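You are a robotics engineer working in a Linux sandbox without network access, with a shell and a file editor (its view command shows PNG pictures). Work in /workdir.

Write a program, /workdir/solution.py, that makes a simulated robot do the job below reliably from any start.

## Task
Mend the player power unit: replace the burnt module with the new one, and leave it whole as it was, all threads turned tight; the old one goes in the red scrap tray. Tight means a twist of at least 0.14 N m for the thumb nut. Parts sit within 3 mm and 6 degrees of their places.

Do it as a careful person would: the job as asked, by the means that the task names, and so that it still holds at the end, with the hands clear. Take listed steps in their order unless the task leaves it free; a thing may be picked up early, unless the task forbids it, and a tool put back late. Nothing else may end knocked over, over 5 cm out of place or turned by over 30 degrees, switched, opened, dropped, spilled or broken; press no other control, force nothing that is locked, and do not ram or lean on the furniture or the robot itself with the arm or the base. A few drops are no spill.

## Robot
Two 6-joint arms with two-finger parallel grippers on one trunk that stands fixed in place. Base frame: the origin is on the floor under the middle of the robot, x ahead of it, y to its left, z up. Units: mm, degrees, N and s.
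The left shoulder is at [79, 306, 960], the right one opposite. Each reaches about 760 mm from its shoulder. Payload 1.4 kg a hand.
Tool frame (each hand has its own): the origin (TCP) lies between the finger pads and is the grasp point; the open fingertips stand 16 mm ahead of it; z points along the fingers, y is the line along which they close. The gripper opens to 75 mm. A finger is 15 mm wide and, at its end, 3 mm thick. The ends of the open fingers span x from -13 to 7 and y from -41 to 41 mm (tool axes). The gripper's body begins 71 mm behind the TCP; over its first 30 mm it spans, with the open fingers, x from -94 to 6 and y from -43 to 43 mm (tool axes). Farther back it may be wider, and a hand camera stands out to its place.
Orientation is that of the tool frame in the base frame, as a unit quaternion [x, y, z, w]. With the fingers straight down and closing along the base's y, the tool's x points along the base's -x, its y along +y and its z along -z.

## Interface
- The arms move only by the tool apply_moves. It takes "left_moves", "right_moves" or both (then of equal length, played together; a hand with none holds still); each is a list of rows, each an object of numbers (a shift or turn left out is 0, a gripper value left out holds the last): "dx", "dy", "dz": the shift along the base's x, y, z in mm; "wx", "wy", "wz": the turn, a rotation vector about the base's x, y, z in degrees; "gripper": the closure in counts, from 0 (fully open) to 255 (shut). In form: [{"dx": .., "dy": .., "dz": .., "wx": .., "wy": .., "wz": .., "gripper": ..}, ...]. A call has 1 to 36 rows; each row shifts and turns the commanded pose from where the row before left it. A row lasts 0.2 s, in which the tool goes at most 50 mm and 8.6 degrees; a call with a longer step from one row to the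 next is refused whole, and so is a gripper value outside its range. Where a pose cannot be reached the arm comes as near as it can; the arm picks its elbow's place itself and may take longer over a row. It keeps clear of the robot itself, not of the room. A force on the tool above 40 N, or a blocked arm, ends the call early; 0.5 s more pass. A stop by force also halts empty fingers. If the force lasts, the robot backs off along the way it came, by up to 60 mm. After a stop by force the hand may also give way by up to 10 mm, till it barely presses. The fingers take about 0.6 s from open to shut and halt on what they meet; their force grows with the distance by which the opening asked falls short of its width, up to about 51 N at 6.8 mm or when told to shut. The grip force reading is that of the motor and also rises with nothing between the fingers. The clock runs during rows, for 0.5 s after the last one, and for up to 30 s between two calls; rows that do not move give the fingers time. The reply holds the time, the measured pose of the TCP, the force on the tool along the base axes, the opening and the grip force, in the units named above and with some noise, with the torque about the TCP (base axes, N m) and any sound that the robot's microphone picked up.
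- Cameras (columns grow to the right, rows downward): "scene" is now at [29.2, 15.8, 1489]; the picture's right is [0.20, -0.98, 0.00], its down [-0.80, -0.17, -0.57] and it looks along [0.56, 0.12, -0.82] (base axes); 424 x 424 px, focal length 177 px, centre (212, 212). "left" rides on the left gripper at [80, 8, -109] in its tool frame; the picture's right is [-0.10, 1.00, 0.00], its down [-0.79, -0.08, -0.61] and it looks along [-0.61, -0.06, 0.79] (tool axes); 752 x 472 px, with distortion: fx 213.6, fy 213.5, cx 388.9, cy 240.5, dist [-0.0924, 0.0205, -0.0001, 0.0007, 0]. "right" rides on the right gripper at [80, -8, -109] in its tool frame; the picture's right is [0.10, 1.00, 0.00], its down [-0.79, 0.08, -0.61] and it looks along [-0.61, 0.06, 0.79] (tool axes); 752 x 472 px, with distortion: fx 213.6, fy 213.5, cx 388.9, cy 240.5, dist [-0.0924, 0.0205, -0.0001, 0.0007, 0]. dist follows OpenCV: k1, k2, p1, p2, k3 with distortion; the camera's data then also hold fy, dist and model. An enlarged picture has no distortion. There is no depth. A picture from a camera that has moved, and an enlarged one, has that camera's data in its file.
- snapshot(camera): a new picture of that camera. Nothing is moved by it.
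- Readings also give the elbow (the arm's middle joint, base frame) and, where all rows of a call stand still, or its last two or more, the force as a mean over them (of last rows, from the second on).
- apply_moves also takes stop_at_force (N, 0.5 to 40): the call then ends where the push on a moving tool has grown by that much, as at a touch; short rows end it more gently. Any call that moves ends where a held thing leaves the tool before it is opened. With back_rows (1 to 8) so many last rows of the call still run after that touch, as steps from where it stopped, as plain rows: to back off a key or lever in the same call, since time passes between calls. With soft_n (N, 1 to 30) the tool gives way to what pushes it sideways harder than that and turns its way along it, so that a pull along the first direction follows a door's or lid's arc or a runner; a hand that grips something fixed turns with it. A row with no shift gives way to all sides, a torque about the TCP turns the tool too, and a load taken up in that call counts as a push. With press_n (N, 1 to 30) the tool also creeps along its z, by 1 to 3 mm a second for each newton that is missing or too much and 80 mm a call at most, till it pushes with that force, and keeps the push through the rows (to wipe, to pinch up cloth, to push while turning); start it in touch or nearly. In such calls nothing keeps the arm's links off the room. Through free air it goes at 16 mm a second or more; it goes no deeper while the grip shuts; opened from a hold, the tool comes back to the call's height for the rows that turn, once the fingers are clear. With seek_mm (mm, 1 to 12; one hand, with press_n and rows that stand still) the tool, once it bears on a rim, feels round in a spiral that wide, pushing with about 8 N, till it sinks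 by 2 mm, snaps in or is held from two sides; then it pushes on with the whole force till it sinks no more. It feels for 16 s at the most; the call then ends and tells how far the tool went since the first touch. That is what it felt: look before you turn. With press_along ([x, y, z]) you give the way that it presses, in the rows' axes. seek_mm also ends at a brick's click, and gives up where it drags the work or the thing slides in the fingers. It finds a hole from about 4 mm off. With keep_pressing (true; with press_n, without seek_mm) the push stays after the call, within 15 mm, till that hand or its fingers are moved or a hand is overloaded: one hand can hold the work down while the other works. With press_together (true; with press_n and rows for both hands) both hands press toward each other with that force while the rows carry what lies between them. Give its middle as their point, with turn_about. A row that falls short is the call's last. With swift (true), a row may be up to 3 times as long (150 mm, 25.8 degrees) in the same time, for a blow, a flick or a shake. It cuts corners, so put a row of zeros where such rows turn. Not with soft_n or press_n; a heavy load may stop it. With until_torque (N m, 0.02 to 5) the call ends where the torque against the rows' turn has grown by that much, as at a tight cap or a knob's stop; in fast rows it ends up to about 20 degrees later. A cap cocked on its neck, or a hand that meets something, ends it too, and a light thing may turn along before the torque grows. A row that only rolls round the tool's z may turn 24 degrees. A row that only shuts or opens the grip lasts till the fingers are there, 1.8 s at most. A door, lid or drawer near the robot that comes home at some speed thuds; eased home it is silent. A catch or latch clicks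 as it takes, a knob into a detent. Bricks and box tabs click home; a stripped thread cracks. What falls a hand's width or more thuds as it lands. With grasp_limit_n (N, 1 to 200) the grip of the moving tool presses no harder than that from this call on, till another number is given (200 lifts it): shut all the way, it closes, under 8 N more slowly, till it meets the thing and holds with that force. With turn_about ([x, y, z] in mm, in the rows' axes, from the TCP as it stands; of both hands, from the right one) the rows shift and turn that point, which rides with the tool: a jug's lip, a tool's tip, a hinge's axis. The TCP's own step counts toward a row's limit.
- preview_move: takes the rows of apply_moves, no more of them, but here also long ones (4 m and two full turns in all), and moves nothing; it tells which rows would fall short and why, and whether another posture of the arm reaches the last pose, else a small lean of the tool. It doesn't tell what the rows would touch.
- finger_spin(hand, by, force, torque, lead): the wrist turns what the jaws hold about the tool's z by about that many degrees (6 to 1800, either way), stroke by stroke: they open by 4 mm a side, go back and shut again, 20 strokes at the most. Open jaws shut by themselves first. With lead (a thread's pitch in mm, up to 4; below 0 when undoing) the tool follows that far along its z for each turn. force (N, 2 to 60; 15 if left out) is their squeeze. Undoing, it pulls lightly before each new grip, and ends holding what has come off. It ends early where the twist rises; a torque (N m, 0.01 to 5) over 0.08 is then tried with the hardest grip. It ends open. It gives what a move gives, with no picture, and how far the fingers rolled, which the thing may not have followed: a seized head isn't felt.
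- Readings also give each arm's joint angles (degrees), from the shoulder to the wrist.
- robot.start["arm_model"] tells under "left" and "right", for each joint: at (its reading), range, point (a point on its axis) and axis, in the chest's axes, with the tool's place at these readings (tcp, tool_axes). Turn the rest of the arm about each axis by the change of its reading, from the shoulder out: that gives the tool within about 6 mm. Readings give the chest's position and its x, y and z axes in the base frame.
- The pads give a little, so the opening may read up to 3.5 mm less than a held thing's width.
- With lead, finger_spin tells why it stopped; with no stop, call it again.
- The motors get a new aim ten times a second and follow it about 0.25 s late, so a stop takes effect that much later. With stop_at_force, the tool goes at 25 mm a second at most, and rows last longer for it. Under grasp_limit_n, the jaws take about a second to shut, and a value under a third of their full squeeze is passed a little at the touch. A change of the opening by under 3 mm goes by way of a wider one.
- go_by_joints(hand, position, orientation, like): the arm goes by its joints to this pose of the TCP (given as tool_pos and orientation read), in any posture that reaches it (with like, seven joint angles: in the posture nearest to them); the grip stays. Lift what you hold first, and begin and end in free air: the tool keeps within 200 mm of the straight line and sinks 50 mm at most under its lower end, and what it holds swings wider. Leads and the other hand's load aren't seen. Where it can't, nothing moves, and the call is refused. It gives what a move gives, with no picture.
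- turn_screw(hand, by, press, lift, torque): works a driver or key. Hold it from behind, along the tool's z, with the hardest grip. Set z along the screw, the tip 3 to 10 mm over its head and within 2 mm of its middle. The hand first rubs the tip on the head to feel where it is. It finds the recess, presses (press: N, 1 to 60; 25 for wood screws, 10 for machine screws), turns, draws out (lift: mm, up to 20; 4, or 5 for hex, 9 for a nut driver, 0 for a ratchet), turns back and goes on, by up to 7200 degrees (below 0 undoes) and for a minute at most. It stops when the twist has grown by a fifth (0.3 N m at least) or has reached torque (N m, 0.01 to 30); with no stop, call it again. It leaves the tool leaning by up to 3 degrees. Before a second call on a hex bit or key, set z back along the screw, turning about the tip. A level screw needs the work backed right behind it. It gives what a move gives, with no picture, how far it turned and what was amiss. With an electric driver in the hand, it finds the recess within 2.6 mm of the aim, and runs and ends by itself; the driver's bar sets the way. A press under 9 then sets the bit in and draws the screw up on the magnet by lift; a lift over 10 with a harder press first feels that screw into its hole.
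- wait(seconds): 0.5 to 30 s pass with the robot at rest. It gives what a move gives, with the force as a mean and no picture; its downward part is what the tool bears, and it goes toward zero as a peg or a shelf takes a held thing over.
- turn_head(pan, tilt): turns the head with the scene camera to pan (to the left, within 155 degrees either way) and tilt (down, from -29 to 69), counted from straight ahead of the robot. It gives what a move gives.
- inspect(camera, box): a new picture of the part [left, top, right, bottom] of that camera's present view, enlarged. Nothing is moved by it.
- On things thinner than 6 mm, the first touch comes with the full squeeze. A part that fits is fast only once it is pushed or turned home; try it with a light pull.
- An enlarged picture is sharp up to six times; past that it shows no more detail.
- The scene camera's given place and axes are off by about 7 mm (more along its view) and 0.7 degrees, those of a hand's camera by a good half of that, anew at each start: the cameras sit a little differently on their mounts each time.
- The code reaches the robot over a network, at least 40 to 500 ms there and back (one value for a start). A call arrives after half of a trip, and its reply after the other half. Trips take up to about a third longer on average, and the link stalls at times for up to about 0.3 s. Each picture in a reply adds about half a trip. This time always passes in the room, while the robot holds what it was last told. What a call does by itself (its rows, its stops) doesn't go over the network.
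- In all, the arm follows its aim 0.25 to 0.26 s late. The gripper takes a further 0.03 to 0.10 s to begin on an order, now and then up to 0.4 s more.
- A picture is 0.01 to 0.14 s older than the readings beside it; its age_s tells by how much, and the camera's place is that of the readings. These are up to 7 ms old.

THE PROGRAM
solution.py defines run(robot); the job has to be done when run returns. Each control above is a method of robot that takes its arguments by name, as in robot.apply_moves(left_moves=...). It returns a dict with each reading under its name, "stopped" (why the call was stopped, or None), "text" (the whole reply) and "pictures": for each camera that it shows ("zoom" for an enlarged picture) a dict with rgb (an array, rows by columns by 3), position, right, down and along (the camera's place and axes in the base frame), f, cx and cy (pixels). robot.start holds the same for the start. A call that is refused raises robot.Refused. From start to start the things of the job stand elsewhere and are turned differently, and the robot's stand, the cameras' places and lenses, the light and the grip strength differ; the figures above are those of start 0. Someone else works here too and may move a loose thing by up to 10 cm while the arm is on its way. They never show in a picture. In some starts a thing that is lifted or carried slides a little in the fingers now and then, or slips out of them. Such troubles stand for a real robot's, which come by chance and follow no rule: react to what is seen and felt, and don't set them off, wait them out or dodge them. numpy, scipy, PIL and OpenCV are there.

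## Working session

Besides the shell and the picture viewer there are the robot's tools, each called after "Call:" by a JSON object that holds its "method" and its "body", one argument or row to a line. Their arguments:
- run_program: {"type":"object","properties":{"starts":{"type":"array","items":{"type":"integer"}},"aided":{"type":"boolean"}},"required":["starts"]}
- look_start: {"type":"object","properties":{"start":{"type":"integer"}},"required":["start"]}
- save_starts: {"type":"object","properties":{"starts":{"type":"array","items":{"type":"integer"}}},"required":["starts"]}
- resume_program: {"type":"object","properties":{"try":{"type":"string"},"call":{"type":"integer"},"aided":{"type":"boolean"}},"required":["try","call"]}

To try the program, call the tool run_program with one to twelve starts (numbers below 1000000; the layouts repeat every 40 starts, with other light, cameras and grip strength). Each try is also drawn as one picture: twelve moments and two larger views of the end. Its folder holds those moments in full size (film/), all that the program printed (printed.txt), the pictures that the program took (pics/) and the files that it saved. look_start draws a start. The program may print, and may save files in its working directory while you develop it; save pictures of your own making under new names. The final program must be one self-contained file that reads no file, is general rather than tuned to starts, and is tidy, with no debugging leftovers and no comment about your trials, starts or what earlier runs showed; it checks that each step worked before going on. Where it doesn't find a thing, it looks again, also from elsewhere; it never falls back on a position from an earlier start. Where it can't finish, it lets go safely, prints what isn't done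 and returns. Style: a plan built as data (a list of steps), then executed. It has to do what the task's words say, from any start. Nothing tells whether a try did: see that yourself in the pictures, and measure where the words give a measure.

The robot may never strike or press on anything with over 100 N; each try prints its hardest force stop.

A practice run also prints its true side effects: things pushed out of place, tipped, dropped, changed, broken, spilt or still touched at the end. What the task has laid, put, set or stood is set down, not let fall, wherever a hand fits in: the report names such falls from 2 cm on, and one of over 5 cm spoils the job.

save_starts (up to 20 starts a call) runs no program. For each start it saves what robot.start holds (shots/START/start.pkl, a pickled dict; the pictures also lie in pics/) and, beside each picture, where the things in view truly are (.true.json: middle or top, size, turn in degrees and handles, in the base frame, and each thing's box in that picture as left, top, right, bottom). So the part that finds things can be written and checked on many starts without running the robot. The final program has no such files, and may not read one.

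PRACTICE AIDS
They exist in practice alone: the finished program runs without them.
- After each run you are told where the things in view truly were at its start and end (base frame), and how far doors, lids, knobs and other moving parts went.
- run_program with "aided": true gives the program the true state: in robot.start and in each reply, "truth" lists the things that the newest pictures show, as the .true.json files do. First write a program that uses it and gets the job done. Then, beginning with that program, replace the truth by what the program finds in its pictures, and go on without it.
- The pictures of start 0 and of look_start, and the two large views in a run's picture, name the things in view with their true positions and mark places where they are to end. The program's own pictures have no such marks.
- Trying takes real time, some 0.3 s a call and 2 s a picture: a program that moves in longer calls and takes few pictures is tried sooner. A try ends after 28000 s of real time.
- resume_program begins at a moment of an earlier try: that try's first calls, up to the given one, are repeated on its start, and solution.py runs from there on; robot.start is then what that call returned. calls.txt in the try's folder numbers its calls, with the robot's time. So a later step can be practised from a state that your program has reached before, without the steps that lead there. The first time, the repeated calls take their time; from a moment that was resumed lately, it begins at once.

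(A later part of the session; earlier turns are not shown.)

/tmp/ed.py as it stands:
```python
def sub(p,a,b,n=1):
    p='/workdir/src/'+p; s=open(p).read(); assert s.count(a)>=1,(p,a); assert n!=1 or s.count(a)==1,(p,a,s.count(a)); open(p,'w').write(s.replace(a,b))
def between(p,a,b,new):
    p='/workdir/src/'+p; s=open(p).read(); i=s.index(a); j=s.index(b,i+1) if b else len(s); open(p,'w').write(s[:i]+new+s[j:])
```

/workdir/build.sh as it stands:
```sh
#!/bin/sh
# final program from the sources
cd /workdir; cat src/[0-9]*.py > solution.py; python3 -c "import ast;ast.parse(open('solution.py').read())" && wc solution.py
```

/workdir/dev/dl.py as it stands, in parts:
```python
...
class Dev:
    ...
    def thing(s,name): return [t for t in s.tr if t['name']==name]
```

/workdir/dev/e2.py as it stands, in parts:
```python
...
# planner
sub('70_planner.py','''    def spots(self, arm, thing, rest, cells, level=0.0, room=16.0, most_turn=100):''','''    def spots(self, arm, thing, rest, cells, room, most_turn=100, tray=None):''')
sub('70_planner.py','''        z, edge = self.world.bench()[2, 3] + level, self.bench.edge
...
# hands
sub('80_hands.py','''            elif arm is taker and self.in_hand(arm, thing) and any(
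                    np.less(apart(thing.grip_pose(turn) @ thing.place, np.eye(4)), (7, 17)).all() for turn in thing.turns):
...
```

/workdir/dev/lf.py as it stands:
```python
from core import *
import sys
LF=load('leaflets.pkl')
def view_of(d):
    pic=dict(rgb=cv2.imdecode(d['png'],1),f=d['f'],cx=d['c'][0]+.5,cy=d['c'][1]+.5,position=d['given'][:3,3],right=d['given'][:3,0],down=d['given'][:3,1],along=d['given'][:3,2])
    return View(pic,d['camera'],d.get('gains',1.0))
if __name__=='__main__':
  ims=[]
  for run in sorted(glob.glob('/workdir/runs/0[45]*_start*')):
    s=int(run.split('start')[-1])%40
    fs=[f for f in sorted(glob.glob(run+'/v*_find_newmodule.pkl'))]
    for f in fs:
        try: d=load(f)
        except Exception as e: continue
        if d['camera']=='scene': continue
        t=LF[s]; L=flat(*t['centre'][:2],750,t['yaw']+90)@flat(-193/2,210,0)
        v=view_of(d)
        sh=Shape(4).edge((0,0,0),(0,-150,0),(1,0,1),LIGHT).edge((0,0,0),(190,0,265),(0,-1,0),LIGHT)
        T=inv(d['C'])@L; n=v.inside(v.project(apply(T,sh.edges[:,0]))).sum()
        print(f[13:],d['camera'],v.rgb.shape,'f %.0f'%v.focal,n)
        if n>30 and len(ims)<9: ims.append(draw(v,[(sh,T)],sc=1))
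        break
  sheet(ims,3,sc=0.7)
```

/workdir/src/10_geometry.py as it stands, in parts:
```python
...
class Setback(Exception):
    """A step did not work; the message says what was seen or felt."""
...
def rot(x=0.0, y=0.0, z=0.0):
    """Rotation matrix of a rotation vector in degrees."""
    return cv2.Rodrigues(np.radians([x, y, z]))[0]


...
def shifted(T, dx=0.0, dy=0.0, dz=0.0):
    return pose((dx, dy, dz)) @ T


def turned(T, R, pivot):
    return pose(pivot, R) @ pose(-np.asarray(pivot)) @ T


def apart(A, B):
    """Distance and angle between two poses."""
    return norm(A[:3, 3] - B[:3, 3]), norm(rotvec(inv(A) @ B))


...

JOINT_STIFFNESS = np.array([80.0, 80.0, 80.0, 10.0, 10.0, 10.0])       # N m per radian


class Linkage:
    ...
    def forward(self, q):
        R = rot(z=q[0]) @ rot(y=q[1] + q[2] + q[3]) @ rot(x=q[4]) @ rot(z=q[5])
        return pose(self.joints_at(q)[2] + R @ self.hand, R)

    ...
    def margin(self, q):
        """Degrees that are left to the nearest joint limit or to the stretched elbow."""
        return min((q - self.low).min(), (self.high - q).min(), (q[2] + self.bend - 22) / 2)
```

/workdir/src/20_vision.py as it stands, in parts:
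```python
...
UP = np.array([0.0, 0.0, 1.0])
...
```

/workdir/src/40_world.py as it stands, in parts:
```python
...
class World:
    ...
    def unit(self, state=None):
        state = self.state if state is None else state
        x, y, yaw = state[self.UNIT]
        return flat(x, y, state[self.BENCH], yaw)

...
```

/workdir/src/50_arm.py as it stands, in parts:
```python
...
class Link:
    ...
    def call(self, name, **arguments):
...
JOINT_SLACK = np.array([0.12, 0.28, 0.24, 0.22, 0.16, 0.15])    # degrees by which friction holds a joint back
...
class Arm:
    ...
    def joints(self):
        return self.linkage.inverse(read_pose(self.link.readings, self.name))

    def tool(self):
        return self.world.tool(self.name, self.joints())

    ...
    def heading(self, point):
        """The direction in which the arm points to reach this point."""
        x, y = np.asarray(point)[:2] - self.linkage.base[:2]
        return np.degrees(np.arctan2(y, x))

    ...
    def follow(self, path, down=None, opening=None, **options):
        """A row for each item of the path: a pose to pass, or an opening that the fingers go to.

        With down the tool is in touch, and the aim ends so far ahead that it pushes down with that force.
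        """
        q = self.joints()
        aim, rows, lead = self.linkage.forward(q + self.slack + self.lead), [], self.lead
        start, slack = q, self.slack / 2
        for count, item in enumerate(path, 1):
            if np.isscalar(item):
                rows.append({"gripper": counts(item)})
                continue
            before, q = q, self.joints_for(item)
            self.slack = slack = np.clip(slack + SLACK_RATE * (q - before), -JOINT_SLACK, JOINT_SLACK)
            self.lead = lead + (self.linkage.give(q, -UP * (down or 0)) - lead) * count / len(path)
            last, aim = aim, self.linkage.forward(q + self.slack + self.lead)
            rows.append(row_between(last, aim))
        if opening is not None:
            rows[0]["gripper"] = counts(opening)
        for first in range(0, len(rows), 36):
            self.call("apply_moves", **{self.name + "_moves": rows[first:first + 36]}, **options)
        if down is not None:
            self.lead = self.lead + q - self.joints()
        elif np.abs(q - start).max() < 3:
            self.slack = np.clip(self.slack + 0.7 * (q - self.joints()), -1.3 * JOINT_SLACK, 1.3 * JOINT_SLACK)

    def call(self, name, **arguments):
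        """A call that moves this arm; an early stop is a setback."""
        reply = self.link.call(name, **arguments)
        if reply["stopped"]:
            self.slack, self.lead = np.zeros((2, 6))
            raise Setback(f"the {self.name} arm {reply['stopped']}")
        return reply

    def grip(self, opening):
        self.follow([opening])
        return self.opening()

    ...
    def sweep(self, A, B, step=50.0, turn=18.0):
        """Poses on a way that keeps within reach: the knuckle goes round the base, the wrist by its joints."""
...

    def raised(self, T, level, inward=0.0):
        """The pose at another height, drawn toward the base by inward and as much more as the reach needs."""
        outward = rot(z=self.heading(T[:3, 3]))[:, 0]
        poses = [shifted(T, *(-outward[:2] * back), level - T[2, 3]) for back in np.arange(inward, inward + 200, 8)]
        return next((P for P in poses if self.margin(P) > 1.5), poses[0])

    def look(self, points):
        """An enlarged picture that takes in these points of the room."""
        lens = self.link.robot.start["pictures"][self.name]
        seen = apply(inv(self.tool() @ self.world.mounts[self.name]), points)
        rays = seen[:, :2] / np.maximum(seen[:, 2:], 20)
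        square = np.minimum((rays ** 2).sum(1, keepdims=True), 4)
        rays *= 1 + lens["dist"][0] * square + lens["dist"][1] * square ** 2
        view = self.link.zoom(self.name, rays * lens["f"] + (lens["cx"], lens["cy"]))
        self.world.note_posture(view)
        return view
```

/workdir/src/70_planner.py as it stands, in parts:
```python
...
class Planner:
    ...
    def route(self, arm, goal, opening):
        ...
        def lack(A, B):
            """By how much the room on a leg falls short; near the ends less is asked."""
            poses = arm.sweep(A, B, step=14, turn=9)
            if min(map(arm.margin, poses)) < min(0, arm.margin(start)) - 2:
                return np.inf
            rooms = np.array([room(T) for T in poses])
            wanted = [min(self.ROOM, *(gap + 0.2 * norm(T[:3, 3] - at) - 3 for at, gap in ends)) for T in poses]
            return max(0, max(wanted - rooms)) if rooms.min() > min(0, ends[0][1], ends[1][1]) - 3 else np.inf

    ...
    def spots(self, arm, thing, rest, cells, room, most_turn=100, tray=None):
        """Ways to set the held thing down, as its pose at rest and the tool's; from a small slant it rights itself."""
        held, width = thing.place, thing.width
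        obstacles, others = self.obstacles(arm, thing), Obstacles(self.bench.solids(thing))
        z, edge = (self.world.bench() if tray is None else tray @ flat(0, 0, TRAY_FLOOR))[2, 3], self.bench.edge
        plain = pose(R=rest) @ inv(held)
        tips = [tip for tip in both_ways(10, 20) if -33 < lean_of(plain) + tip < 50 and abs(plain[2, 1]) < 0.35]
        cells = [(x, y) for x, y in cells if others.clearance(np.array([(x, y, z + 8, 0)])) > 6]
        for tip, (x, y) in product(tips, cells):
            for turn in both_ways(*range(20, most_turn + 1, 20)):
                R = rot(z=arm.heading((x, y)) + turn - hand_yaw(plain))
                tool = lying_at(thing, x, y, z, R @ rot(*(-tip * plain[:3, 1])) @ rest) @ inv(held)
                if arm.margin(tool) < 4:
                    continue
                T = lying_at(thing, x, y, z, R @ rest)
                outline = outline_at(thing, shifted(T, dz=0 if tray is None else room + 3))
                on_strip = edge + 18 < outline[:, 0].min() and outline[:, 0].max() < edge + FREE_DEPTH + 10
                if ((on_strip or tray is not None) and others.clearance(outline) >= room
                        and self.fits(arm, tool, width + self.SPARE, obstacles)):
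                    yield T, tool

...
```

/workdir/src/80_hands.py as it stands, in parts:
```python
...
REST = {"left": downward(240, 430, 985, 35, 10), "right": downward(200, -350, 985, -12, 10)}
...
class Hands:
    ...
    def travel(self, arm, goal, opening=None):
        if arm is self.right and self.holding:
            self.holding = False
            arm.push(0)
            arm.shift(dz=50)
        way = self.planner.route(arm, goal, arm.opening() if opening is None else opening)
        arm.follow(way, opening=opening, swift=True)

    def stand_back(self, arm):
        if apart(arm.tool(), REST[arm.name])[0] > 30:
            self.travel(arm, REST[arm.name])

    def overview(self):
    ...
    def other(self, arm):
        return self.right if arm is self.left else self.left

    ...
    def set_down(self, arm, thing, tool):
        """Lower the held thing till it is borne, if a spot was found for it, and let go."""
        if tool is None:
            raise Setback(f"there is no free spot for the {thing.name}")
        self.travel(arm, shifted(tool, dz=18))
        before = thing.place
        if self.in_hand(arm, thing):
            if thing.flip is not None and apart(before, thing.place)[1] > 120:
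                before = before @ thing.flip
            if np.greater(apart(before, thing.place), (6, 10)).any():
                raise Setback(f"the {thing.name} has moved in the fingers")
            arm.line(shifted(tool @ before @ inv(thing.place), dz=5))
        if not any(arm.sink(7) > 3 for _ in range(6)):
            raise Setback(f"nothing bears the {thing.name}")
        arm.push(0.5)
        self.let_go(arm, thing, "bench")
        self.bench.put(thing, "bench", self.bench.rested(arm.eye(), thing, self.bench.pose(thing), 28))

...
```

```bash
cd /workdir; cat src/85_job.py src/90_run.py
```

```text
# ---------------------------------------------------------------- the steps of the job

STROKE = 200.0                          # degrees that the wrist turns a nut at a time
PITCH = 0.8
STROKE_RISE = PITCH * STROKE / 360
TIGHT, TIGHT_ENOUGH = 0.3, 0.23         # N m as they read, with about 0.025 of the wrist's own friction
BEARING = 20.0                          # N on the nut, so that the unit does not turn along
PROBES = (((0, 0), (0, 0)), ((0, 0), (1.2, 0), (-1.2, 0)), ((0, 0), (0, 1.2), (0, -1.2)))   # after each look
SPIRAL = [rot(z=angle) @ (6 * np.sin(np.radians(angle / 6)), 0, 0) for angle in range(0, 1081, 40)]     # out and in
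STAR = [rot(z=angle / 6) @ (4 * np.sin(np.radians(angle)), 0, 0) for angle in range(0, 1081, 40)]       # to and fro
STACK = ("new module", "heat sink", "clamp", "cover")   # from the bottom up
GAZES = ((12, 55), (24, 49), (2, 60), (12, 44))         # pan and tilt of the head


class Job(Hands):
    """Each step reads the state that it finds, so that it can be begun again after a setback."""

    def __init__(self, robot):
        super().__init__(robot)
        self.home = None                # where the unit stood
        self.working_place = None       # where it was brought to be worked on
        self.fitted = set()             # the parts of the stack that were seen to lie flat on their seats
        self.gazes = cycle(GAZES)

    def recover(self):
        for arm in (self.left, self.right):
            self.withdraw(arm)
        if not self.bench.unit_found:
            self.locate_unit()

    def locate_unit(self):
        """Find the unit with the head camera, from another angle each time, then look at it from close by."""
        bench = self.bench
        pan, tilt = next(self.gazes)
        self.link.call("turn_head", pan=pan, tilt=tilt)
        views = self.overview()
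        if not bench.find_unit(views) and self.home is None:
            raise Setback("the power unit is not in sight")
        bench.unit_found = True
        bench.find_fixtures(views[-1])
        arm = self.go_over(apply(self.world.unit(), (0, 0, 54)), 45, self.left)
        if arm is None:
            bench.unit_found = False
            raise Setback("neither hand can get a view of the power unit")
        if not bench.held_by(arm):
            bench.see_fingers(arm)
        bench.see_unit(arm)
        return views

    def note_loose(self, views):
        """Note where the things stand that the unit and the hands have to keep clear of."""
        for thing in (self.things[name] for name in (*LANDMARKS, "new module")):
            if thing.on in (None, "bench"):
                self.bench.note(thing, [views[1], views[0], views[2]])

    def survey(self):
        views = self.locate_unit()
        self.bench.find_fixtures(views[-1])
        self.note_loose(views)

    def slide_unit(self, way):
        """Slide the closed unit by the cover's knob, bearing part of its weight."""
        arm, cover, world = self.left, self.things["cover"], self.world
        self.close_in(arm, cover, self.planner.knob_grip(world.unit(), way[-1]), cover.grip.width)
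        self.shut_on(arm, cover, cover.grip.width)
        hold = inv(world.unit()) @ arm.tool()
        if self.home is None:
            self.home = world.unit()
        try:
            arm.push(-2.5)
            for T in way:
                arm.line(T @ hold, step=10, down=-2.5)
            goal = way[-1] @ hold
            trailing = pose(np.r_[arm.tool()[:2, 3], goal[2, 3]], arm.tool()[:3, :3])
            arm.line(blend(trailing, goal, 1.9), step=6, down=-2.5)
            arm.push(0)
        finally:
            T = arm.tool() @ inv(hold)
            world.state[World.UNIT] = *T[:2, 3], yaw_of(T)
            world.loosen(World.UNIT, (3, 3, 2))
        arm.grip(cover.grip.width + Planner.SPARE)
        arm.shift(dz=Planner.HOVER)
        self.bench.see_unit(arm)
        if np.greater(apart(world.unit(), way[-1]), (20, 10)).any():
            raise Setback("the power unit has not come along")

    def draw_near(self):
        self.slide_unit(self.planner.working_place())
        self.working_place = self.world.unit()

    def put_back(self):
        self.note_loose(self.overview())
        self.slide_unit(self.planner.way_home(self.home))

    def nut_pose(self, T, turn):
        """The tool upright round a nut at this pose, turned by that much from the middle of the wrist's range."""
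        return flat(*T[:3, 3], self.left.heading(T[:3, 3]) + turn) @ self.things[NUTS[0]].grip_pose()

    def see_nut(self, nut):
        """How high the nut stands over its seat."""
        self.world.loosen(World.UNIT, (1.5, 1.5, 1))
        self.bench.see_unit(self.left)
        if not any(self.bench.see(self.left, nut, slack) for slack in ((0.5, 0.5, 2, 1, 1, 0.1), (1, 1, 4, 3, 3, 0.1))):
            self.lose(nut, "does not show on its stud")
        height = self.bench.off_seat(nut)[2]
        nut.place = shifted(nut.seat.place, dz=max(height, 0))
        return height

    def go_to_nut(self, nut, turn):
        T = self.bench.pose(nut)
        self.close_in(self.left, nut, inv(T) @ self.nut_pose(T, turn), nut.grip.width)

    def arc(self, nut, first, last):
        return [self.nut_pose(self.bench.pose(nut), turn) for turn in np.linspace(first, last, 10)]

    def turn_nut(self, nut, strokes):
        """Quick strokes of the wrist, bearing lightly on a nut that turns freely; below zero they screw it on."""
        way = np.sign(strokes)
        for _ in range(abs(strokes)):
            arc = self.arc(nut, -way * STROKE / 2, way * STROKE / 2)
            self.left.settle(arc[0], 1.5)
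            loaded = [shifted(T, dz=-1.2 if way > 0 else -2.5) for T in arc[1:]]
            self.left.follow([nut.grip.width - 2.5, *loaded, arc[-1], nut.grip.width + 10, *arc[-2::-1]], swift=True)
            height = self.bench.off_seat(nut)[2] + way * STROKE_RISE
            nut.place = shifted(nut.seat.place, dz=min(height, nut.seat.rest))

    def unscrew(self, name):
        nut, arm = self.things[name], self.left
        if nut.on == "unit":
            self.go_to_nut(nut, -STROKE / 2)
            for _ in range(7):
                near_end = self.see_nut(nut) > nut.seat.rest - 1.2
                self.turn_nut(nut, 3)
                if near_end:
                    break
            self.see_nut(nut)
            arm.settle(self.nut_pose(self.bench.pose(nut), -STROKE / 2), 1)
            self.draw_off(nut)
        self.lay_aside(nut)

    def draw_off(self, thing):
        """Pull the thing straight up off the unit, no harder than it takes."""
        arm = self.left
        self.shut_on(arm, thing, thing.grip.width)
        held, start = inv(arm.tool()) @ self.bench.pose(thing), arm.tool()

        def rise():
            return arm.tool()[2, 3] - start[2, 3]
        for pull in (3, 4.5, 6, 7.5, 9) if thing.seat.snaps else ():
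            arm.push(-pull)
            if rise() > 3:
                break
        for height in (11, thing.seat.lift + 4):
            arm.line(shifted(start, dz=height), step=6, down=-thing.weight)
            if rise() < 0.35 * height:
                arm.line(start, step=6, down=0)
                raise Setback(f"the {thing.name} does not come off")
        thing.on, thing.place, thing.width, arm.lead = arm.name, held, thing.grip.width, np.zeros(6)
        self.world.loosen(World.UNIT, (1, 1, 1))
        self.in_hand(arm, thing)

    def lay_aside(self, thing):
        """Leave the thing on the bench, clear of the unit."""
        for _ in range(4):
            if thing.on is None:
                self.search(thing)
            if thing.on == "bench":
                unit = Obstacles([(solid, self.bench.pose(part)) for part in self.bench.unit_parts()
                                  for solid in part.solids])
                if unit.clearance(outline_at(thing, self.bench.pose(thing))) > 7:
                    return
                self.pick_up(thing, self.left)
            self.hand_over(self.bench.arms[thing.on], thing, self.left)
        raise Setback(f"the {thing.name} does not lie clear of the unit")

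    def free(self, thing):
        """Take a part that sits on the unit into the left hand."""
        self.fitted.discard(thing.name)
        inside = thing.name in INNER_PARTS
        if inside and not self.holding:
            self.stand_back(self.left)
            self.hold_unit()
        self.close_in(self.left, thing, thing.grip_pose(lean=25 if inside else None), thing.grip.width)
        self.draw_off(thing)

    def take_off(self, name):
        thing = self.things[name]
        if thing.on == "unit":
            self.free(thing)
        self.lay_aside(thing)

    def in_tray(self, thing):
        """Whether the thing lies in the tray, as a fresh look at the tray shows."""
        bench, tray = self.bench, self.things["tray"]
        if tray.on and apart(bench.pose(tray), bench.pose(thing))[0] > 150:
            return False
        if not (tray.on and bench.see(bench.arms[thing.seen_by], tray)):
            self.search(tray)
        return (np.abs(apply(inv(bench.pose(tray)) @ bench.pose(thing), thing.middle)) < (40, 36, 22)).all()

    def scrap(self, name):
        thing, tray = self.things[name], self.things["tray"]
        if thing.on == "unit":
            self.free(thing)
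        self.stand_back(self.right)
        for _ in range(5):
            if thing.on is None or thing.on == "bench" and thing.seen_by == "scene":
                self.search(thing)
            if thing.on == "bench":
                if self.in_tray(thing):
                    return
                self.pick_up(thing, self.left)
            arm = self.bench.arms[thing.on]
            self.search(tray, arm)
            tool = self.planner.tray_spot(arm, thing)
            if tool is None:
                self.hand_over(arm, thing, self.other(arm))
                self.pick_up(thing, self.other(arm))
                continue
            self.travel(arm, shifted(tool, dz=30))
            if not self.bench.see(arm, tray):
                self.lose(tray, "does not show where it stood")
            self.lay_down(arm, thing, tool)
        raise Setback(f"the {thing.name} does not lie in the tray")

    def over_seat(self, thing, height):
        """The tool's pose that brings the held thing that high over its seat."""
        seat = self.world.unit() @ thing.seat.place
        usual = self.nut_pose(seat, STROKE / 2) if thing.name in NUTS else seat @ thing.grip_pose()
        poses = [seat @ flat(0, 0, height, turn) @ inv(thing.place) for turn in thing.turns]
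        return min(poses, key=lambda T: apart(T, usual)[1])

    def lower(self, thing):
        """Lower the held thing till it is borne; gives how high it then stands over its seat."""
        for _ in range(int(thing.seat.entry / 4) + 4):
            if self.left.sink(4) > 3 + 2.5 * thing.weight:
                break
        return self.bench.off_seat(thing)[2]

    def gauge(self, nut):
        """Touch the cover with the held nut: a picture gives its direction well, but hardly its distance."""
        arm, bench = self.left, self.bench
        inward = self.world.unit()[:3, 0] * -0.3 * nut.seat.place[0, 3]
        for height in (nut.seat.entry + 7, 4):
            arm.line(shifted(self.over_seat(nut, height), *inward))
        error = self.lower(nut)
        if abs(error) > 3.5:
            self.start_afresh(nut, f"meets the cover {error:.1f} mm from where it should")
        sight = apply(bench.pose(nut), NUT_DISC) - arm.eye()
        bench.put(nut, arm.name, shifted(bench.pose(nut), *(-error * sight / sight[2])))
        arm.shift(dz=nut.seat.entry + 8)
        arm.line(self.over_seat(nut, nut.seat.entry + 6))
        bench.see_unit(arm)

    def offer(self, thing):
        """Bring the held thing over its mate, looking at both on the way down."""
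        arm, bench, seat = self.left, self.bench, thing.seat
        self.travel(arm, self.over_seat(thing, seat.lift + 12))
        bench.see_unit(arm)
        if not self.well_held(arm, thing):
            raise Setback(f"the {thing.name} does not show in the fingers as it should")
        self.check_under(thing)
        arm.settle(self.over_seat(thing, seat.entry + 9), 1.5)
        if thing.name != "cover":       # it hides the case from here on
            bench.see_unit(arm)
        self.in_hand(arm, thing)
        if thing.name in NUTS:
            self.gauge(thing)

    def rub(self, thing, offsets, load):
        """Move the held thing about on its mate under a light load, so that it goes in where it fits."""
        middle = self.over_seat(thing, self.bench.off_seat(thing)[2])
        self.left.push(load)
        self.left.follow([shifted(middle, *offset) for offset in offsets], down=load)

    def press_home(self, thing):
        """Whether it snaps in under a push, and then stands a pull that is lighter than the unit."""
        for force in (3, 5.5, 8):
            self.left.push(force)
            if "snap" not in self.link.heard and force > 3:
                self.rub(thing, STAR, force / 2)
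            if "snap" in self.link.heard:
                break
        self.left.push(-2)
        return "snap" in self.link.heard and self.bench.off_seat(thing)[2] < 3

    def feel_in(self, thing, probe):
        """Whether the held thing goes home when it is lowered this far off the middle of its seat."""
        arm, seat = self.left, thing.seat
        arm.settle(shifted(self.over_seat(thing, seat.entry + 2), *probe), 0.7)
        if seat.rest + 1 < self.lower(thing) < seat.entry + 3.5:
            self.rub(thing, SPIRAL, 1.5)
            self.lower(thing)
        if arm.opening() < thing.width - GIVE:
            self.lose(thing, "has slipped out of the fingers")
        *aside, height = self.bench.off_seat(thing)
        placed = -4 < height < seat.inside and (norm(aside) < 4 or "snap" in self.link.heard)
        return placed and (not seat.snaps or self.press_home(thing))

    def mate(self, thing):
        """Get the thing into the left hand and put it onto its mate."""
        self.fetch(thing, self.left)
        self.stand_back(self.right)
        for probes in PROBES:
            self.offer(thing)
            self.link.heard = ""
            if any(self.feel_in(thing, probe) for probe in probes):
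                return
            self.withdraw(self.left)
        if thing.name == "clamp":
            self.fitted.discard("heat sink")
        self.start_afresh(thing, "does not go home")

    def start_afresh(self, thing, why):
        """Lay the held thing aside, to be looked at and gripped anew."""
        self.withdraw(self.left)
        self.lay_aside(thing)
        self.lose(thing, why)

    def check_seat(self, thing):
        """Look whether a part of the stack lies flat on its seat."""
        self.fitted.discard(thing.name)
        if not self.bench.see(self.left, thing, (2, 2, 2, 3, 3, 3)):
            self.lose(thing, "does not show on its seat")
        if not self.bench.on_seat(thing, max(3, thing.seat.entry / 2)):
            raise Setback(f"the {thing.name} does not lie flat on its seat")
        thing.place = thing.seat.place
        self.fitted.add(thing.name)

    def check_under(self, thing):
        """The heat sink lies loose till the clamp holds it, and the clamp can push it off."""
        if thing.name == "clamp":
            self.check_seat(self.things["heat sink"])

    def fit(self, name):
        """Put a part of the stack on its seat; a lower one that has come out of place is fitted again first."""
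        thing, arm = self.things[name], self.left
        for level, lower in enumerate(STACK[:STACK.index(name)]):
            if lower not in self.fitted:
                for upper in STACK[:level:-1]:
                    self.take_off(upper)
                self.fit(lower)
        if thing.on == "unit":
            self.free(thing)
        self.mate(thing)
        arm.push(0.5 + thing.weight)
        self.let_go(arm, thing, "unit")
        if name != "cover":
            self.bench.see_unit(arm)
        self.check_seat(thing)
        self.check_under(thing)
        self.bench.see_unit(arm)

    def screw_on(self, name):
        """Run the nut down by quick strokes till it is near its seat, and by slow ones from there on."""
        nut, arm = self.things[name], self.left
        near = 2 if nut.on == "unit" else 0.7
        if nut.on == "unit":
            self.go_to_nut(nut, STROKE / 2)
        else:
            self.mate(nut)
            arm.push(0.5)
            self.bench.put(nut, "unit", self.world.unit() @ shifted(nut.seat.place, dz=nut.seat.rest))
            arm.grip(nut.grip.width + 10)
        for turn in range(14):
            height = self.see_nut(nut)
            if apart(self.world.unit(), self.working_place)[1] > 20:
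                arm.shift(dz=Planner.HOVER)
                self.draw_near()
                raise Setback("the power unit has turned along")
            if turn > 2 and height > nut.seat.rest - 1.2:
                arm.settle(self.nut_pose(self.bench.pose(nut), STROKE / 2), 1)
                self.draw_off(nut)
                self.start_afresh(nut, "does not take the thread")
            if height > near + STROKE_RISE:
                self.turn_nut(nut, -min(int((height - near) / STROKE_RISE), 4))
            elif self.tighten(nut) > TIGHT_ENOUGH and self.see_nut(nut) < 1.2:
                return arm.shift(dz=Planner.HOVER)
        raise Setback(f"the {name} does not turn tight")

    def tighten(self, nut):
        """A slow stroke with the hardest grip; gives the greatest twist that it met.

        Once the nut is down the twist rises within an eighth of a turn, so the stroke goes no farther than that.
        """
        arm, readings, twists, turn, under_load = self.left, [0, 0, 0], [0], 0, 0
        arm.settle(shifted(self.nut_pose(self.bench.pose(nut), STROKE / 2), dz=1.5), 1)
        arm.grip(0)
        arm.push(BEARING)
        start = arm.tool()
        while turn < STROKE - 10 and twists[-1] < TIGHT and under_load < 45:
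            step = 12 if turn and max(readings[-2:]) < TIGHT / 2 else 4
            turn, under_load = turn + step, under_load + step * (twists[-1] > TIGHT / 3)
            arm.line(turned(start, rot(z=-turn), start[:3, 3]), rows=2, down=BEARING)
            readings.append(arm.reading("ft_torque")[2])
            twists.append(max(np.mean(readings[-3:]), readings[-1] - 0.1))
        arm.push(0)
        arm.follow([nut.grip.width + 10, *self.arc(nut, STROKE / 2 - turn, STROKE / 2)], swift=True)
        return max(twists)

    def stand_clear(self):
        for arm in (self.right, self.left):
            self.stand_back(arm)

    def empty_hands(self):
        """Set down whatever is still held."""
        for arm in (self.left, self.right):
            self.withdraw(arm)
            thing = self.bench.held_by(arm)
            if thing:
                self.set_down(arm, thing, self.planner.halfway(arm, thing, arm))


# ---------------------------------------------------------------- the plan

PLAN = [
    ("survey",),
    ("draw_near",),
    ("unscrew", "left nut"),
    ("unscrew", "right nut"),
    ("take_off", "cover"),
    ("take_off", "clamp"),
    ("take_off", "heat sink"),
    ("scrap", "burnt module"),
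    ("fit", "new module"),
    ("fit", "heat sink"),
    ("fit", "clamp"),
    ("fit", "cover"),
    ("screw_on", "right nut"),
    ("screw_on", "left nut"),
    ("put_back",),
    ("stand_clear",),
]
RETREAT = [("empty_hands",), ("stand_clear",)]
ATTEMPTS = 12


def carry_out(job, step):
    """Whether the step was done, in one of several attempts."""
    for attempt in range(ATTEMPTS):
        try:
            if attempt:
                job.recover()
            getattr(job, step[0])(*step[1:])
            return True
        except (Setback, ValueError, cv2.error) as setback:     # the last two: a picture gave nothing to fit
            print(f"{' '.join(step)}: {setback}")
    return False


def run(robot):
    job = Job(robot)
    for index, step in enumerate(PLAN):
        if not carry_out(job, step):
            for last_step in RETREAT:
                carry_out(job, last_step)
            print("Not done:", "; ".join(" ".join(step) for step in PLAN[index:]))
            return
    print("The power unit is mended.")
```

```bash
cd /workdir/dev; cat short.py plan40.py ed.py; ls ../ | head -50; python3 short.py 2>&1 | tail -50
```

```text
from lf import *
import re
st=load('/workdir/runs/055_start905/start.pkl'); w=World(st); k=w.links['left']; print('low',k.low,'high',k.high,'bend',k.bend,'base',k.base,k.offset,k.upper,k.fore,k.wrist,k.hand); print(w.links['right'].low,w.links['right'].high)
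for run in sorted(glob.glob('/workdir/runs/0[45]*/log.txt')):
    L=open(run).read().split('\n')
    for i,l in enumerate(L):
        if 'out of reach' not in l: continue
        m=re.search(r' (v\d+_\w+) ',L[i+1]); why=re.search(r'\(row \d+: (.*?)\)[\'"]',l).group(1); q=''
        if m:
            d=load(run[:-7]+m.group(1)+'.pkl')
            if d['camera']!='scene':
                ww=World(load(run[:-7]+'start.pkl')); v=view_of(d); J=ww.joints_in(v); T=ww.links[v.camera].forward(J); q='%s %s lean %.0f'%(J.round(0),T[:3,3].round(),lean_of(T))
        print(run[14:-8],l.split(' U ')[0].split('#')[1],why[:28],why[-28:],q)
"""offline check of the planner on the true layouts"""
from core import *
from lay import layout
import sys
class Fake:
    Refused=Exception
    def __init__(s,st): s.start=st
def setup(s):
    st=load(f'/workdir/shots/{s}/start.pkl'); job=Job(Fake(st)); b=job.bench; tr=layout(s); c=tr['power unit case']
    job.world.state[World.UNIT]=*c['centre'][:2],c['yaw']; b.unit_found=True
    p=np.array(tr['parts pad']['centre'][:2] if 'parts pad' in tr else (665,-55)); p0=np.array([round((p[0]-15)/50)*50+15,round((p[1]+5)/50)*50-5])
    b.edge=p0[0]-225; lf=load('/workdir/dev/leaflets.pkl')[s]; b.leaflet=flat(*lf['centre'][:2],0,lf['yaw']+90)@flat(-193/2-3,210+2,0)
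    for n,k in (('tray','scrap tray'),('pad','parts pad'),('new module','new module')):
        if k in tr:
            t=tr[k]; th=job.things[n]; R=rot(z=t["yaw"]+float(os.environ.get("YAW",0))*(n=="new module"))@rot(x=float(os.environ.get("ROLL",t["tilt"])) if n=="new module" and "ROLL" in os.environ else t["tilt"] if t['tilt']>45 else 0,y=t['tilt'] if t['tilt']<45 else 0); b.put(th,'bench',pose(np.array(t['centre'])-R@th.middle,R))
    for a in (job.left,job.right): place(a,REST[a.name])
    return job
def place(a,T):
    r=a.link.readings=dict(a.link.readings); r[a.name+'_tool_pos']=T[:3,3]; r[a.name+'_orientation']=Rotation.from_matrix(T[:3,:3]).as_quat()
def setunit(job,T): job.world.state[World.UNIT]=*T[:2,3],yaw_of(T)
if __name__=='__main__':
  for s in map(int,sys.argv[1:] or range(40)):
    job=setup(s); P=job.planner; L=job.left; t0=time.time(); U0=job.world.unit(); out=[]
    try:
        way=P.working_place(); U=way[-1]; setunit(job,U);  x,y=U[:2,3]
        near = {k:(x+v[0],y+v[1]) for k,v in ASIDE.items()}
        for n in NUTS+('cover','clamp','heat sink'):
            t=job.things[n]; t.on='left'; t.place=inv(t.grip_pose(lean=25 if n in('clamp','heat sink') else None)); t.width=t.grip.width
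            tool=P.parking(L,t,L,near.get(n,(x+25,y+150)))
            if tool is None: out.append('NONE'); t.on=None; continue
            job.bench.put(t,'bench',tool@t.place); pass
        t=job.things['burnt module']; t.on='left'; t.place=inv(t.grip_pose(lean=25)); t.width=20; tool=P.tray_spot(L,t)
        def vp(th):
            b=job.bench; T=b.pose(th); top=np.r_[apply(T,th.middle)[:2],apply(T,th.corners)[:,2].max()]; on=th.on; th.on=None; r=[]
            for a in (L,job.right):
                V=P.viewpoint(a,top,th.size.max()/2); r.append('-' if V is None else '%d/%d/%d/%d'%(norm(V[:2,3]-top[:2]),V[2,3]-top[2],lean_of(V),wrap(hand_yaw(V)-a.heading(top))))
            th.on=on; return r
        if os.environ.get('VP'): out=[vp(job.things['tray'])]
        out.append('tray '+('NONE' if tool is None else '%.0f'%lean_of(tool))); tool is None or P.route(L,shifted(tool,dz=30),20); t.on=None; out.append('rest %.0f'%P.obstacles(job.right).clearance(job.right.body(REST['right'],75)))
        m=job.things['new module']; m.seen_by='left'
        if os.environ.get('VP'): out.append(vp(m)); raise Setback('')
        job.stand_back=lambda a:place(a,REST[a.name])
        def pick(th,g):
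            T=job.bench.pose(th)@g.grip; out.append('| %s pick w%d l%.0f y%.0f side%.0f sk%.0f z%.0f'%(g.arm.name[0],g.width,lean_of(T),wrap(hand_yaw(T)-g.arm.heading(T[:3,3])),np.degrees(np.arcsin(T[2,1])),apart(g.grip,inv(g.held))[1],(T@inv(PINCH))[2,3]-750)); P.route(g.arm,shifted(T,dz=32),g.width+14); place(g.arm,shifted(T,dz=16)); th.on,th.place,th.width=g.arm.name,g.held,g.width
        def lay(a,th,tool):
            if tool is None: raise Setback('no spot')
            P.route(a,shifted(tool,dz=18),th.width); T=tool@th.place; ax=np.abs(T[2,:3]).argmax(); v=T[:3,ax]*np.sign(T[2,ax]); c=np.cross(v,UP)
            T=turned(T,rot(*(np.degrees(np.arcsin(norm(c)))*c/(norm(c)+1e-9))),apply(T,th.middle)); T=shifted(T,dz=750-lowest(th,T))
            job.bench.put(th,'bench',T); place(a,shifted(tool,dz=36)); out.append('put %s l%.0f'%(T[:2,3].round(0).astype(int),lean_of(tool)))
        job.pick,job.lay_down=pick,lay; job.in_hand=lambda a,t:True; job.fetch(m,L)
    except Setback as e: out.append(str(e))
    print(s,int(job.bench.edge),*out,'%.1fs'%(time.time()-t0))
def sub(p,a,b,n=1):
    p='/workdir/src/'+p; s=open(p).read(); assert s.count(a)>=1,(p,a); assert n!=1 or s.count(a)==1,(p,a,s.count(a)); open(p,'w').write(s.replace(a,b))
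def between(p,a,b,new):
    p='/workdir/src/'+p; s=open(p).read(); i=s.index(a); j=s.index(b,i+1) if b else len(s); open(p,'w').write(s[:i]+new+s[j:])
build.sh
dev
mont.py
pics
runs
shots
solution.py
src
start0
stub.sh
tab.py
v.png
v1.png
low [-173.  -88.    2.  -88.  -88. -118.] high [148. 118. 175.  88.  88. 118.] bend -13.75580016575887 base [ 59.9 299.9 959.7] 20.056151204383482 264.0064014375409 252.24301774281085 73.93123784984428 [ 44.03   0.06 166.34]
[-148.  -88.    2.  -88.  -88. -118.] [173. 118. 175.  88.  88. 118.]
041_start25 335 l travel<close_in the arm would meet the robot rt by 3.0 mm and 0.0 degrees [ 17.  -3. 159. -12.   5.  -0.] [319. 362. 805.] lean 36
041_start7 730 l travel<close_in joint 4 at its end (1 is at  rt by 9.0 mm and 0.0 degrees [12. 66. 51. 88. -5. 13.] [414. 402. 811.] lean -25
046_start45 421 l travel<stand_back joint 4 at its end (1 is at  t by 21.0 mm and 0.0 degrees 
046_start45 422 l travel<stand_back joint 4 at its end (1 is at  t by 45.0 mm and 0.0 degrees 
046_start69 297 l travel<set_down the arm would meet the robot t by 28.0 mm and 3.0 degrees [-22. -20. 163. -10.   3.   3.] [309. 195. 853.] lean 47
046_start69 299 l set_down<lay_down the arm would meet the robot t by 14.0 mm and 1.0 degrees 
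046_start69 300 l sink<set_down the arm would meet the robot rt by 3.0 mm and 0.0 degrees 
046_start78 353 l set_down<lay_down joint 4 at its end (1 is at  rt by 6.0 mm and 3.0 degrees 
046_start78 358 l shift<let_go joint 4 at its end (1 is at  t by 11.0 mm and 0.0 degrees [-37.  73.  38.  85.  -0.   3.] [391.  51. 783.] lean -16
046_start78 360 l travel<go_over joint 4 at its end (1 is at  t by 11.0 mm and 0.0 degrees [-37.  57.  55.  86.  -0.   3.] [360.  75. 855.] lean -18
046_start78 387 l shift<let_go joint 4 at its end (1 is at  t by 11.0 mm and 0.0 degrees [-38.  73.  38.  85.   0.   2.] [387.  48. 785.] lean -16
046_start78 389 l travel<stand_back joint 4 at its end (1 is at  t by 10.0 mm and 0.0 degrees 
047_start65 338 l travel<close_in the arm would meet the robot rt by 4.0 mm and 0.0 degrees [ 16.  -5. 166. -26.   5.  -4.] [322. 357. 807.] lean 44
055_start604 284 r travel<close_in joint 4 at its end (1 is at  t by 10.0 mm and 0.0 degrees [ -3. -36. 126.  87.   1.  13.] [ 139. -298.  993.] lean 3
055_start645 281 l travel<set_down the arm would meet the robot t by 25.0 mm and 0.0 degrees [ 14. -22. 164.  -6.   1.   0.] [309. 361. 847.] lean 45
055_start645 283 l set_down<lay_down the arm would meet the robot t by 10.0 mm and 0.0 degrees 
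055_start645 284 l sink<set_down the arm would meet the robot rt by 3.0 mm and 0.0 degrees 
055_start905 314 l travel<set_down the arm would meet the robot t by 10.0 mm and 3.0 degrees [ 16. -16. 164.  -2.  17. -17.] [291. 303. 825.] lean 31
055_start905 316 l set_down<lay_down the arm would meet the robot t by 11.0 mm and 2.0 degrees 
055_start905 317 l sink<set_down the arm would meet the robot rt by 7.0 mm and 1.0 degrees 
055_start949 260 r travel<close_in joint 4 at its end (1 is at  rt by 9.0 mm and 0.0 degrees [  3. -37. 117.  88.   3.  13.] [ 160. -296. 1026.] lean 12
055_start949 267 r travel<stand_back joint 4 at its end (1 is at  t by 12.0 mm and 3.0 degrees 
055_start949 273 r travel<stand_back joint 4 at its end (1 is at  rt by 6.0 mm and 1.0 degrees 
055_start949 279 r travel<stand_back joint 4 at its end (1 is at  rt by 5.0 mm and 1.0 degrees 
055_start949 281 r travel<close_in joint 4 at its end (1 is at  t by 25.0 mm and 0.0 degrees [-14. -22. 103.  88.   0.  -2.] [ 212. -339. 1058.] lean 11
055_start949 295 r travel<close_in joint 4 at its end (1 is at  rt by 8.0 mm and 0.0 degrees [-18. -25. 106.  87.  -1.  -8.] [ 198. -348. 1052.] lean 12
055_start949 320 r travel<close_in joint 4 at its end (1 is at  t by 15.0 mm and 0.0 degrees [ 19. -22. 105.  88.   4.  30.] [ 206. -238. 1050.] lean 10
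055_start949 352 r travel<close_in joint 4 at its end (1 is at  rt by 8.0 mm and 0.0 degrees [ -2. -37. 117.  88.   0.   9.] [ 160. -297. 1026.] lean 12
055_start949 399 r travel<close_in joint 4 at its end (1 is at  t by 11.0 mm and 0.0 degrees [-19. -26. 107.  87.  -2.  -8.] [ 196. -346. 1052.] lean 12
055_start949 415 r travel<close_in joint 4 at its end (1 is at  t by 11.0 mm and 0.0 degrees [-17. -25. 106.  87.  -2.  -7.] [ 201. -342. 1053.] lean 12
055_start994 211 l travel<set_down the arm would meet the other rt by 8.0 mm and 0.0 degrees [-43.  62.  45.  76. -53. -89.] [493.  41. 858.] lean 53
055_start994 213 l set_down<lay_down the arm would meet the other t by 12.0 mm and 1.0 degrees 
055_start994 214 l sink<set_down the arm would meet the other rt by 3.0 mm and 0.0 degrees 
```

```bash
cd /workdir/dev; grep -n "\.call(" ../src/*.py | cut -c1-150; cp -r ../src /tmp/src_055; cat > /tmp/e1.py <<'E'
from ed import *
sub('10_geometry.py','''JOINT_STIFFNESS = np.array([80.0, 80.0, 80.0, 10.0, 10.0, 10.0])       # N m per radian
''','''JOINT_STIFFNESS = np.array([80.0, 80.0, 80.0, 10.0, 10.0, 10.0])       # N m per radian
MOST_FOLD = 157.0                       # of the elbow; past it the wrist meets the robot's body
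''')
sub('10_geometry.py','''        """Degrees that are left to the nearest joint limit or to the stretched elbow."""
        return min((q - self.low).min(), (self.high - q).min(), (q[2] + self.bend - 22) / 2)''',
'''        """Degrees that are left to the nearest joint limit, or till the elbow is stretched or folded up."""
        return min((q - self.low).min(), (self.high - q).min(), (q[2] + self.bend - 22) / 2, MOST_FOLD - q[2])''')
between('50_arm.py','''        for first in range(0, len(rows), 36):''','''    def grip(self''','''        in_reach = all(self.play(rows[first:first + 36], **options) for first in range(0, len(rows), 36))
        if not in_reach and (down is not None or max(apart(aim, self.linkage.forward(self.joints()))) > 14):
            self.halt("cannot reach its aim")
        if down is not None:
            self.lead = self.lead + q - self.joints()
        elif np.abs(q - start).max() < 3:
            self.slack = np.clip(self.slack + 0.7 * (q - self.joints()), -1.3 * JOINT_SLACK, 1.3 * JOINT_SLACK)

    def play(self, rows, **options):
        """Whether all the rows were within reach; an early stop is a setback."""
        reply = self.link.call("apply_moves", **{self.name + "_moves": rows}, **options)
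        if reply["stopped"]:
            self.halt(reply["stopped"])
        return "out of reach" not in reply["text"]

    def halt(self, why):
        self.slack, self.lead = np.zeros((2, 6))
        raise Setback(f"the {self.name} arm {why}")

''')
between('50_arm.py','''    def raised(self''','''    def look(self''','''    def raised(self, T, level, inward=0.0):
        """The pose at another height, drawn toward the base by inward; where the reach needs it, more, or leaning."""
        outward = rot(z=self.heading(T[:3, 3]))[:, 0]
        places = [shifted(T, *(-outward[:2] * back), level - T[2, 3]) for back in np.arange(inward, inward + 200, 8)]
        poses = (turned(P, rot(*(lean * np.cross(outward, UP))), P[:3, 3]) for lean in (0, 10, 20) for P in places)
        return next((P for P in poses if self.margin(P) > 2), places[0])

''')
sub('70_planner.py','''            """By how much the room on a leg falls short; near the ends less is asked."""
            poses = arm.sweep(A, B, step=14, turn=9)
            if min(map(arm.margin, poses)) < min(0, arm.margin(start)) - 2:
                return np.inf
''','''            """By how much the room on a leg, or the joints' margin, falls short; near the ends less is asked."""
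            poses = arm.sweep(A, B, step=14, turn=9)
            margin = min(map(arm.margin, poses))
            if margin < min(0, arm.margin(start)) - 2:
                return np.inf
            strain = 10 * (min(1.5, arm.margin(start) - 0.5, arm.margin(goal) - 0.5) - margin)
''')
sub('70_planner.py','''            return max(0, max(wanted - rooms)) if rooms.min() > min(0, ends[0][1], ends[1][1]) - 3 else np.inf''',
'''            return max(0, strain, *(wanted - rooms)) if rooms.min() > min(0, ends[0][1], ends[1][1]) - 3 else np.inf''')
sub('70_planner.py','''                if arm.margin(tool) < 4:
''','''                if arm.margin(tool) < 4 or arm.margin(shifted(tool, dz=self.HOVER)) < 2:
''')
sub('80_hands.py','''        if apart(arm.tool(), REST[arm.name])[0] > 30:
            self.travel(arm, REST[arm.name])
''','''        """Bring the arm to rest, and first the other one if that bars its way."""
        try:
            if apart(arm.tool(), REST[arm.name])[0] > 30:
                self.travel(arm, REST[arm.name])
        except NoWay:
            for one in (self.other(arm), arm):
                self.travel(one, REST[one.name])
''')
sub('80_hands.py','''        self.travel(arm, shifted(tool, dz=18))
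        before = thing.place
''','''        if arm is self.right or tool[1, 3] < self.world.unit()[1, 3] + 80:
            self.stand_back(self.other(arm))
        self.travel(arm, shifted(tool, dz=18))
        before = thing.place
''')
E
cp /tmp/e1.py e1.py; python3 e1.py; rm e1.py; cd ..; ./build.sh; python3 dev/lint.py; nproc; cat dev/core.py | head -20
```

```text
../src/50_arm.py:41:        reply = self.call("inspect", camera=camera, box=[int(round(v)) for v in (*corner, *(corner + extent))])
../src/50_arm.py:109:            self.call("apply_moves", **{self.name + "_moves": rows[first:first + 36]}, **options)
../src/50_arm.py:117:        reply = self.link.call(name, **arguments)
../src/60_bench.py:226:        plain = View(self.link.call("snapshot", camera="scene")["pictures"]["scene"], "scene")
../src/85_job.py:37:        self.link.call("turn_head", pan=pan, tilt=tilt)
  2428  14674 121841 solution.py
undefined set()
2
"""loads the program's sources, plus dev helpers"""
import glob,pickle,os,json,time
for _f in sorted(glob.glob('/workdir/src/[0-9]*.py')): exec(compile(open(_f).read(),_f,'exec'))
np.set_printoptions(suppress=True,precision=2,linewidth=170)
def load(f): return pickle.load(open(f if f.endswith('pkl') else f+'.pkl','rb'))
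def keep(view,name,world=None,**more):
    cv2.imwrite(name+'.png',view.rgb[...,::-1])
    pic=dict(rgb=view.rgb,f=view.focal,cx=view.centre[0]+.5,cy=view.centre[1]+.5,position=view.given[:3,3],right=view.given[:3,0],down=view.given[:3,1],along=view.given[:3,2])
    pickle.dump(dict(pic=pic,camera=view.camera,C=None if world is None else world.camera(view),U=None if world is None else world.unit(),state=None if world is None else world.state,**more),open(name+'.pkl','wb'))
def box_points(T,x0,x1,y0,y1,z0,z1): return apply(T,[(x,y,z) for x in(x0,x1) for y in(y0,y1) for z in(z0,z1)])
def draw(view,items,f=None,sc=1.5):
    im=cv2.resize(view.rgb[...,::-1].copy(),None,fx=sc,fy=sc,interpolation=cv2.INTER_CUBIC)
    for shape,T,*bl in items:
        e=shape.visible(T,*bl)
        for u in view.project(apply(T,e[:,0])):
            if np.abs(u).max()<5000: cv2.circle(im,tuple(int(x) for x in (u+.5)*sc),1,(0,255,0),-1)
    if view.camera!='scene': im=np.ascontiguousarray(im[::-1,::-1])
    if f: cv2.imwrite(f,im)
    return im
def sheet(ims,cols,f='/workdir/v.png',sc=1):
```

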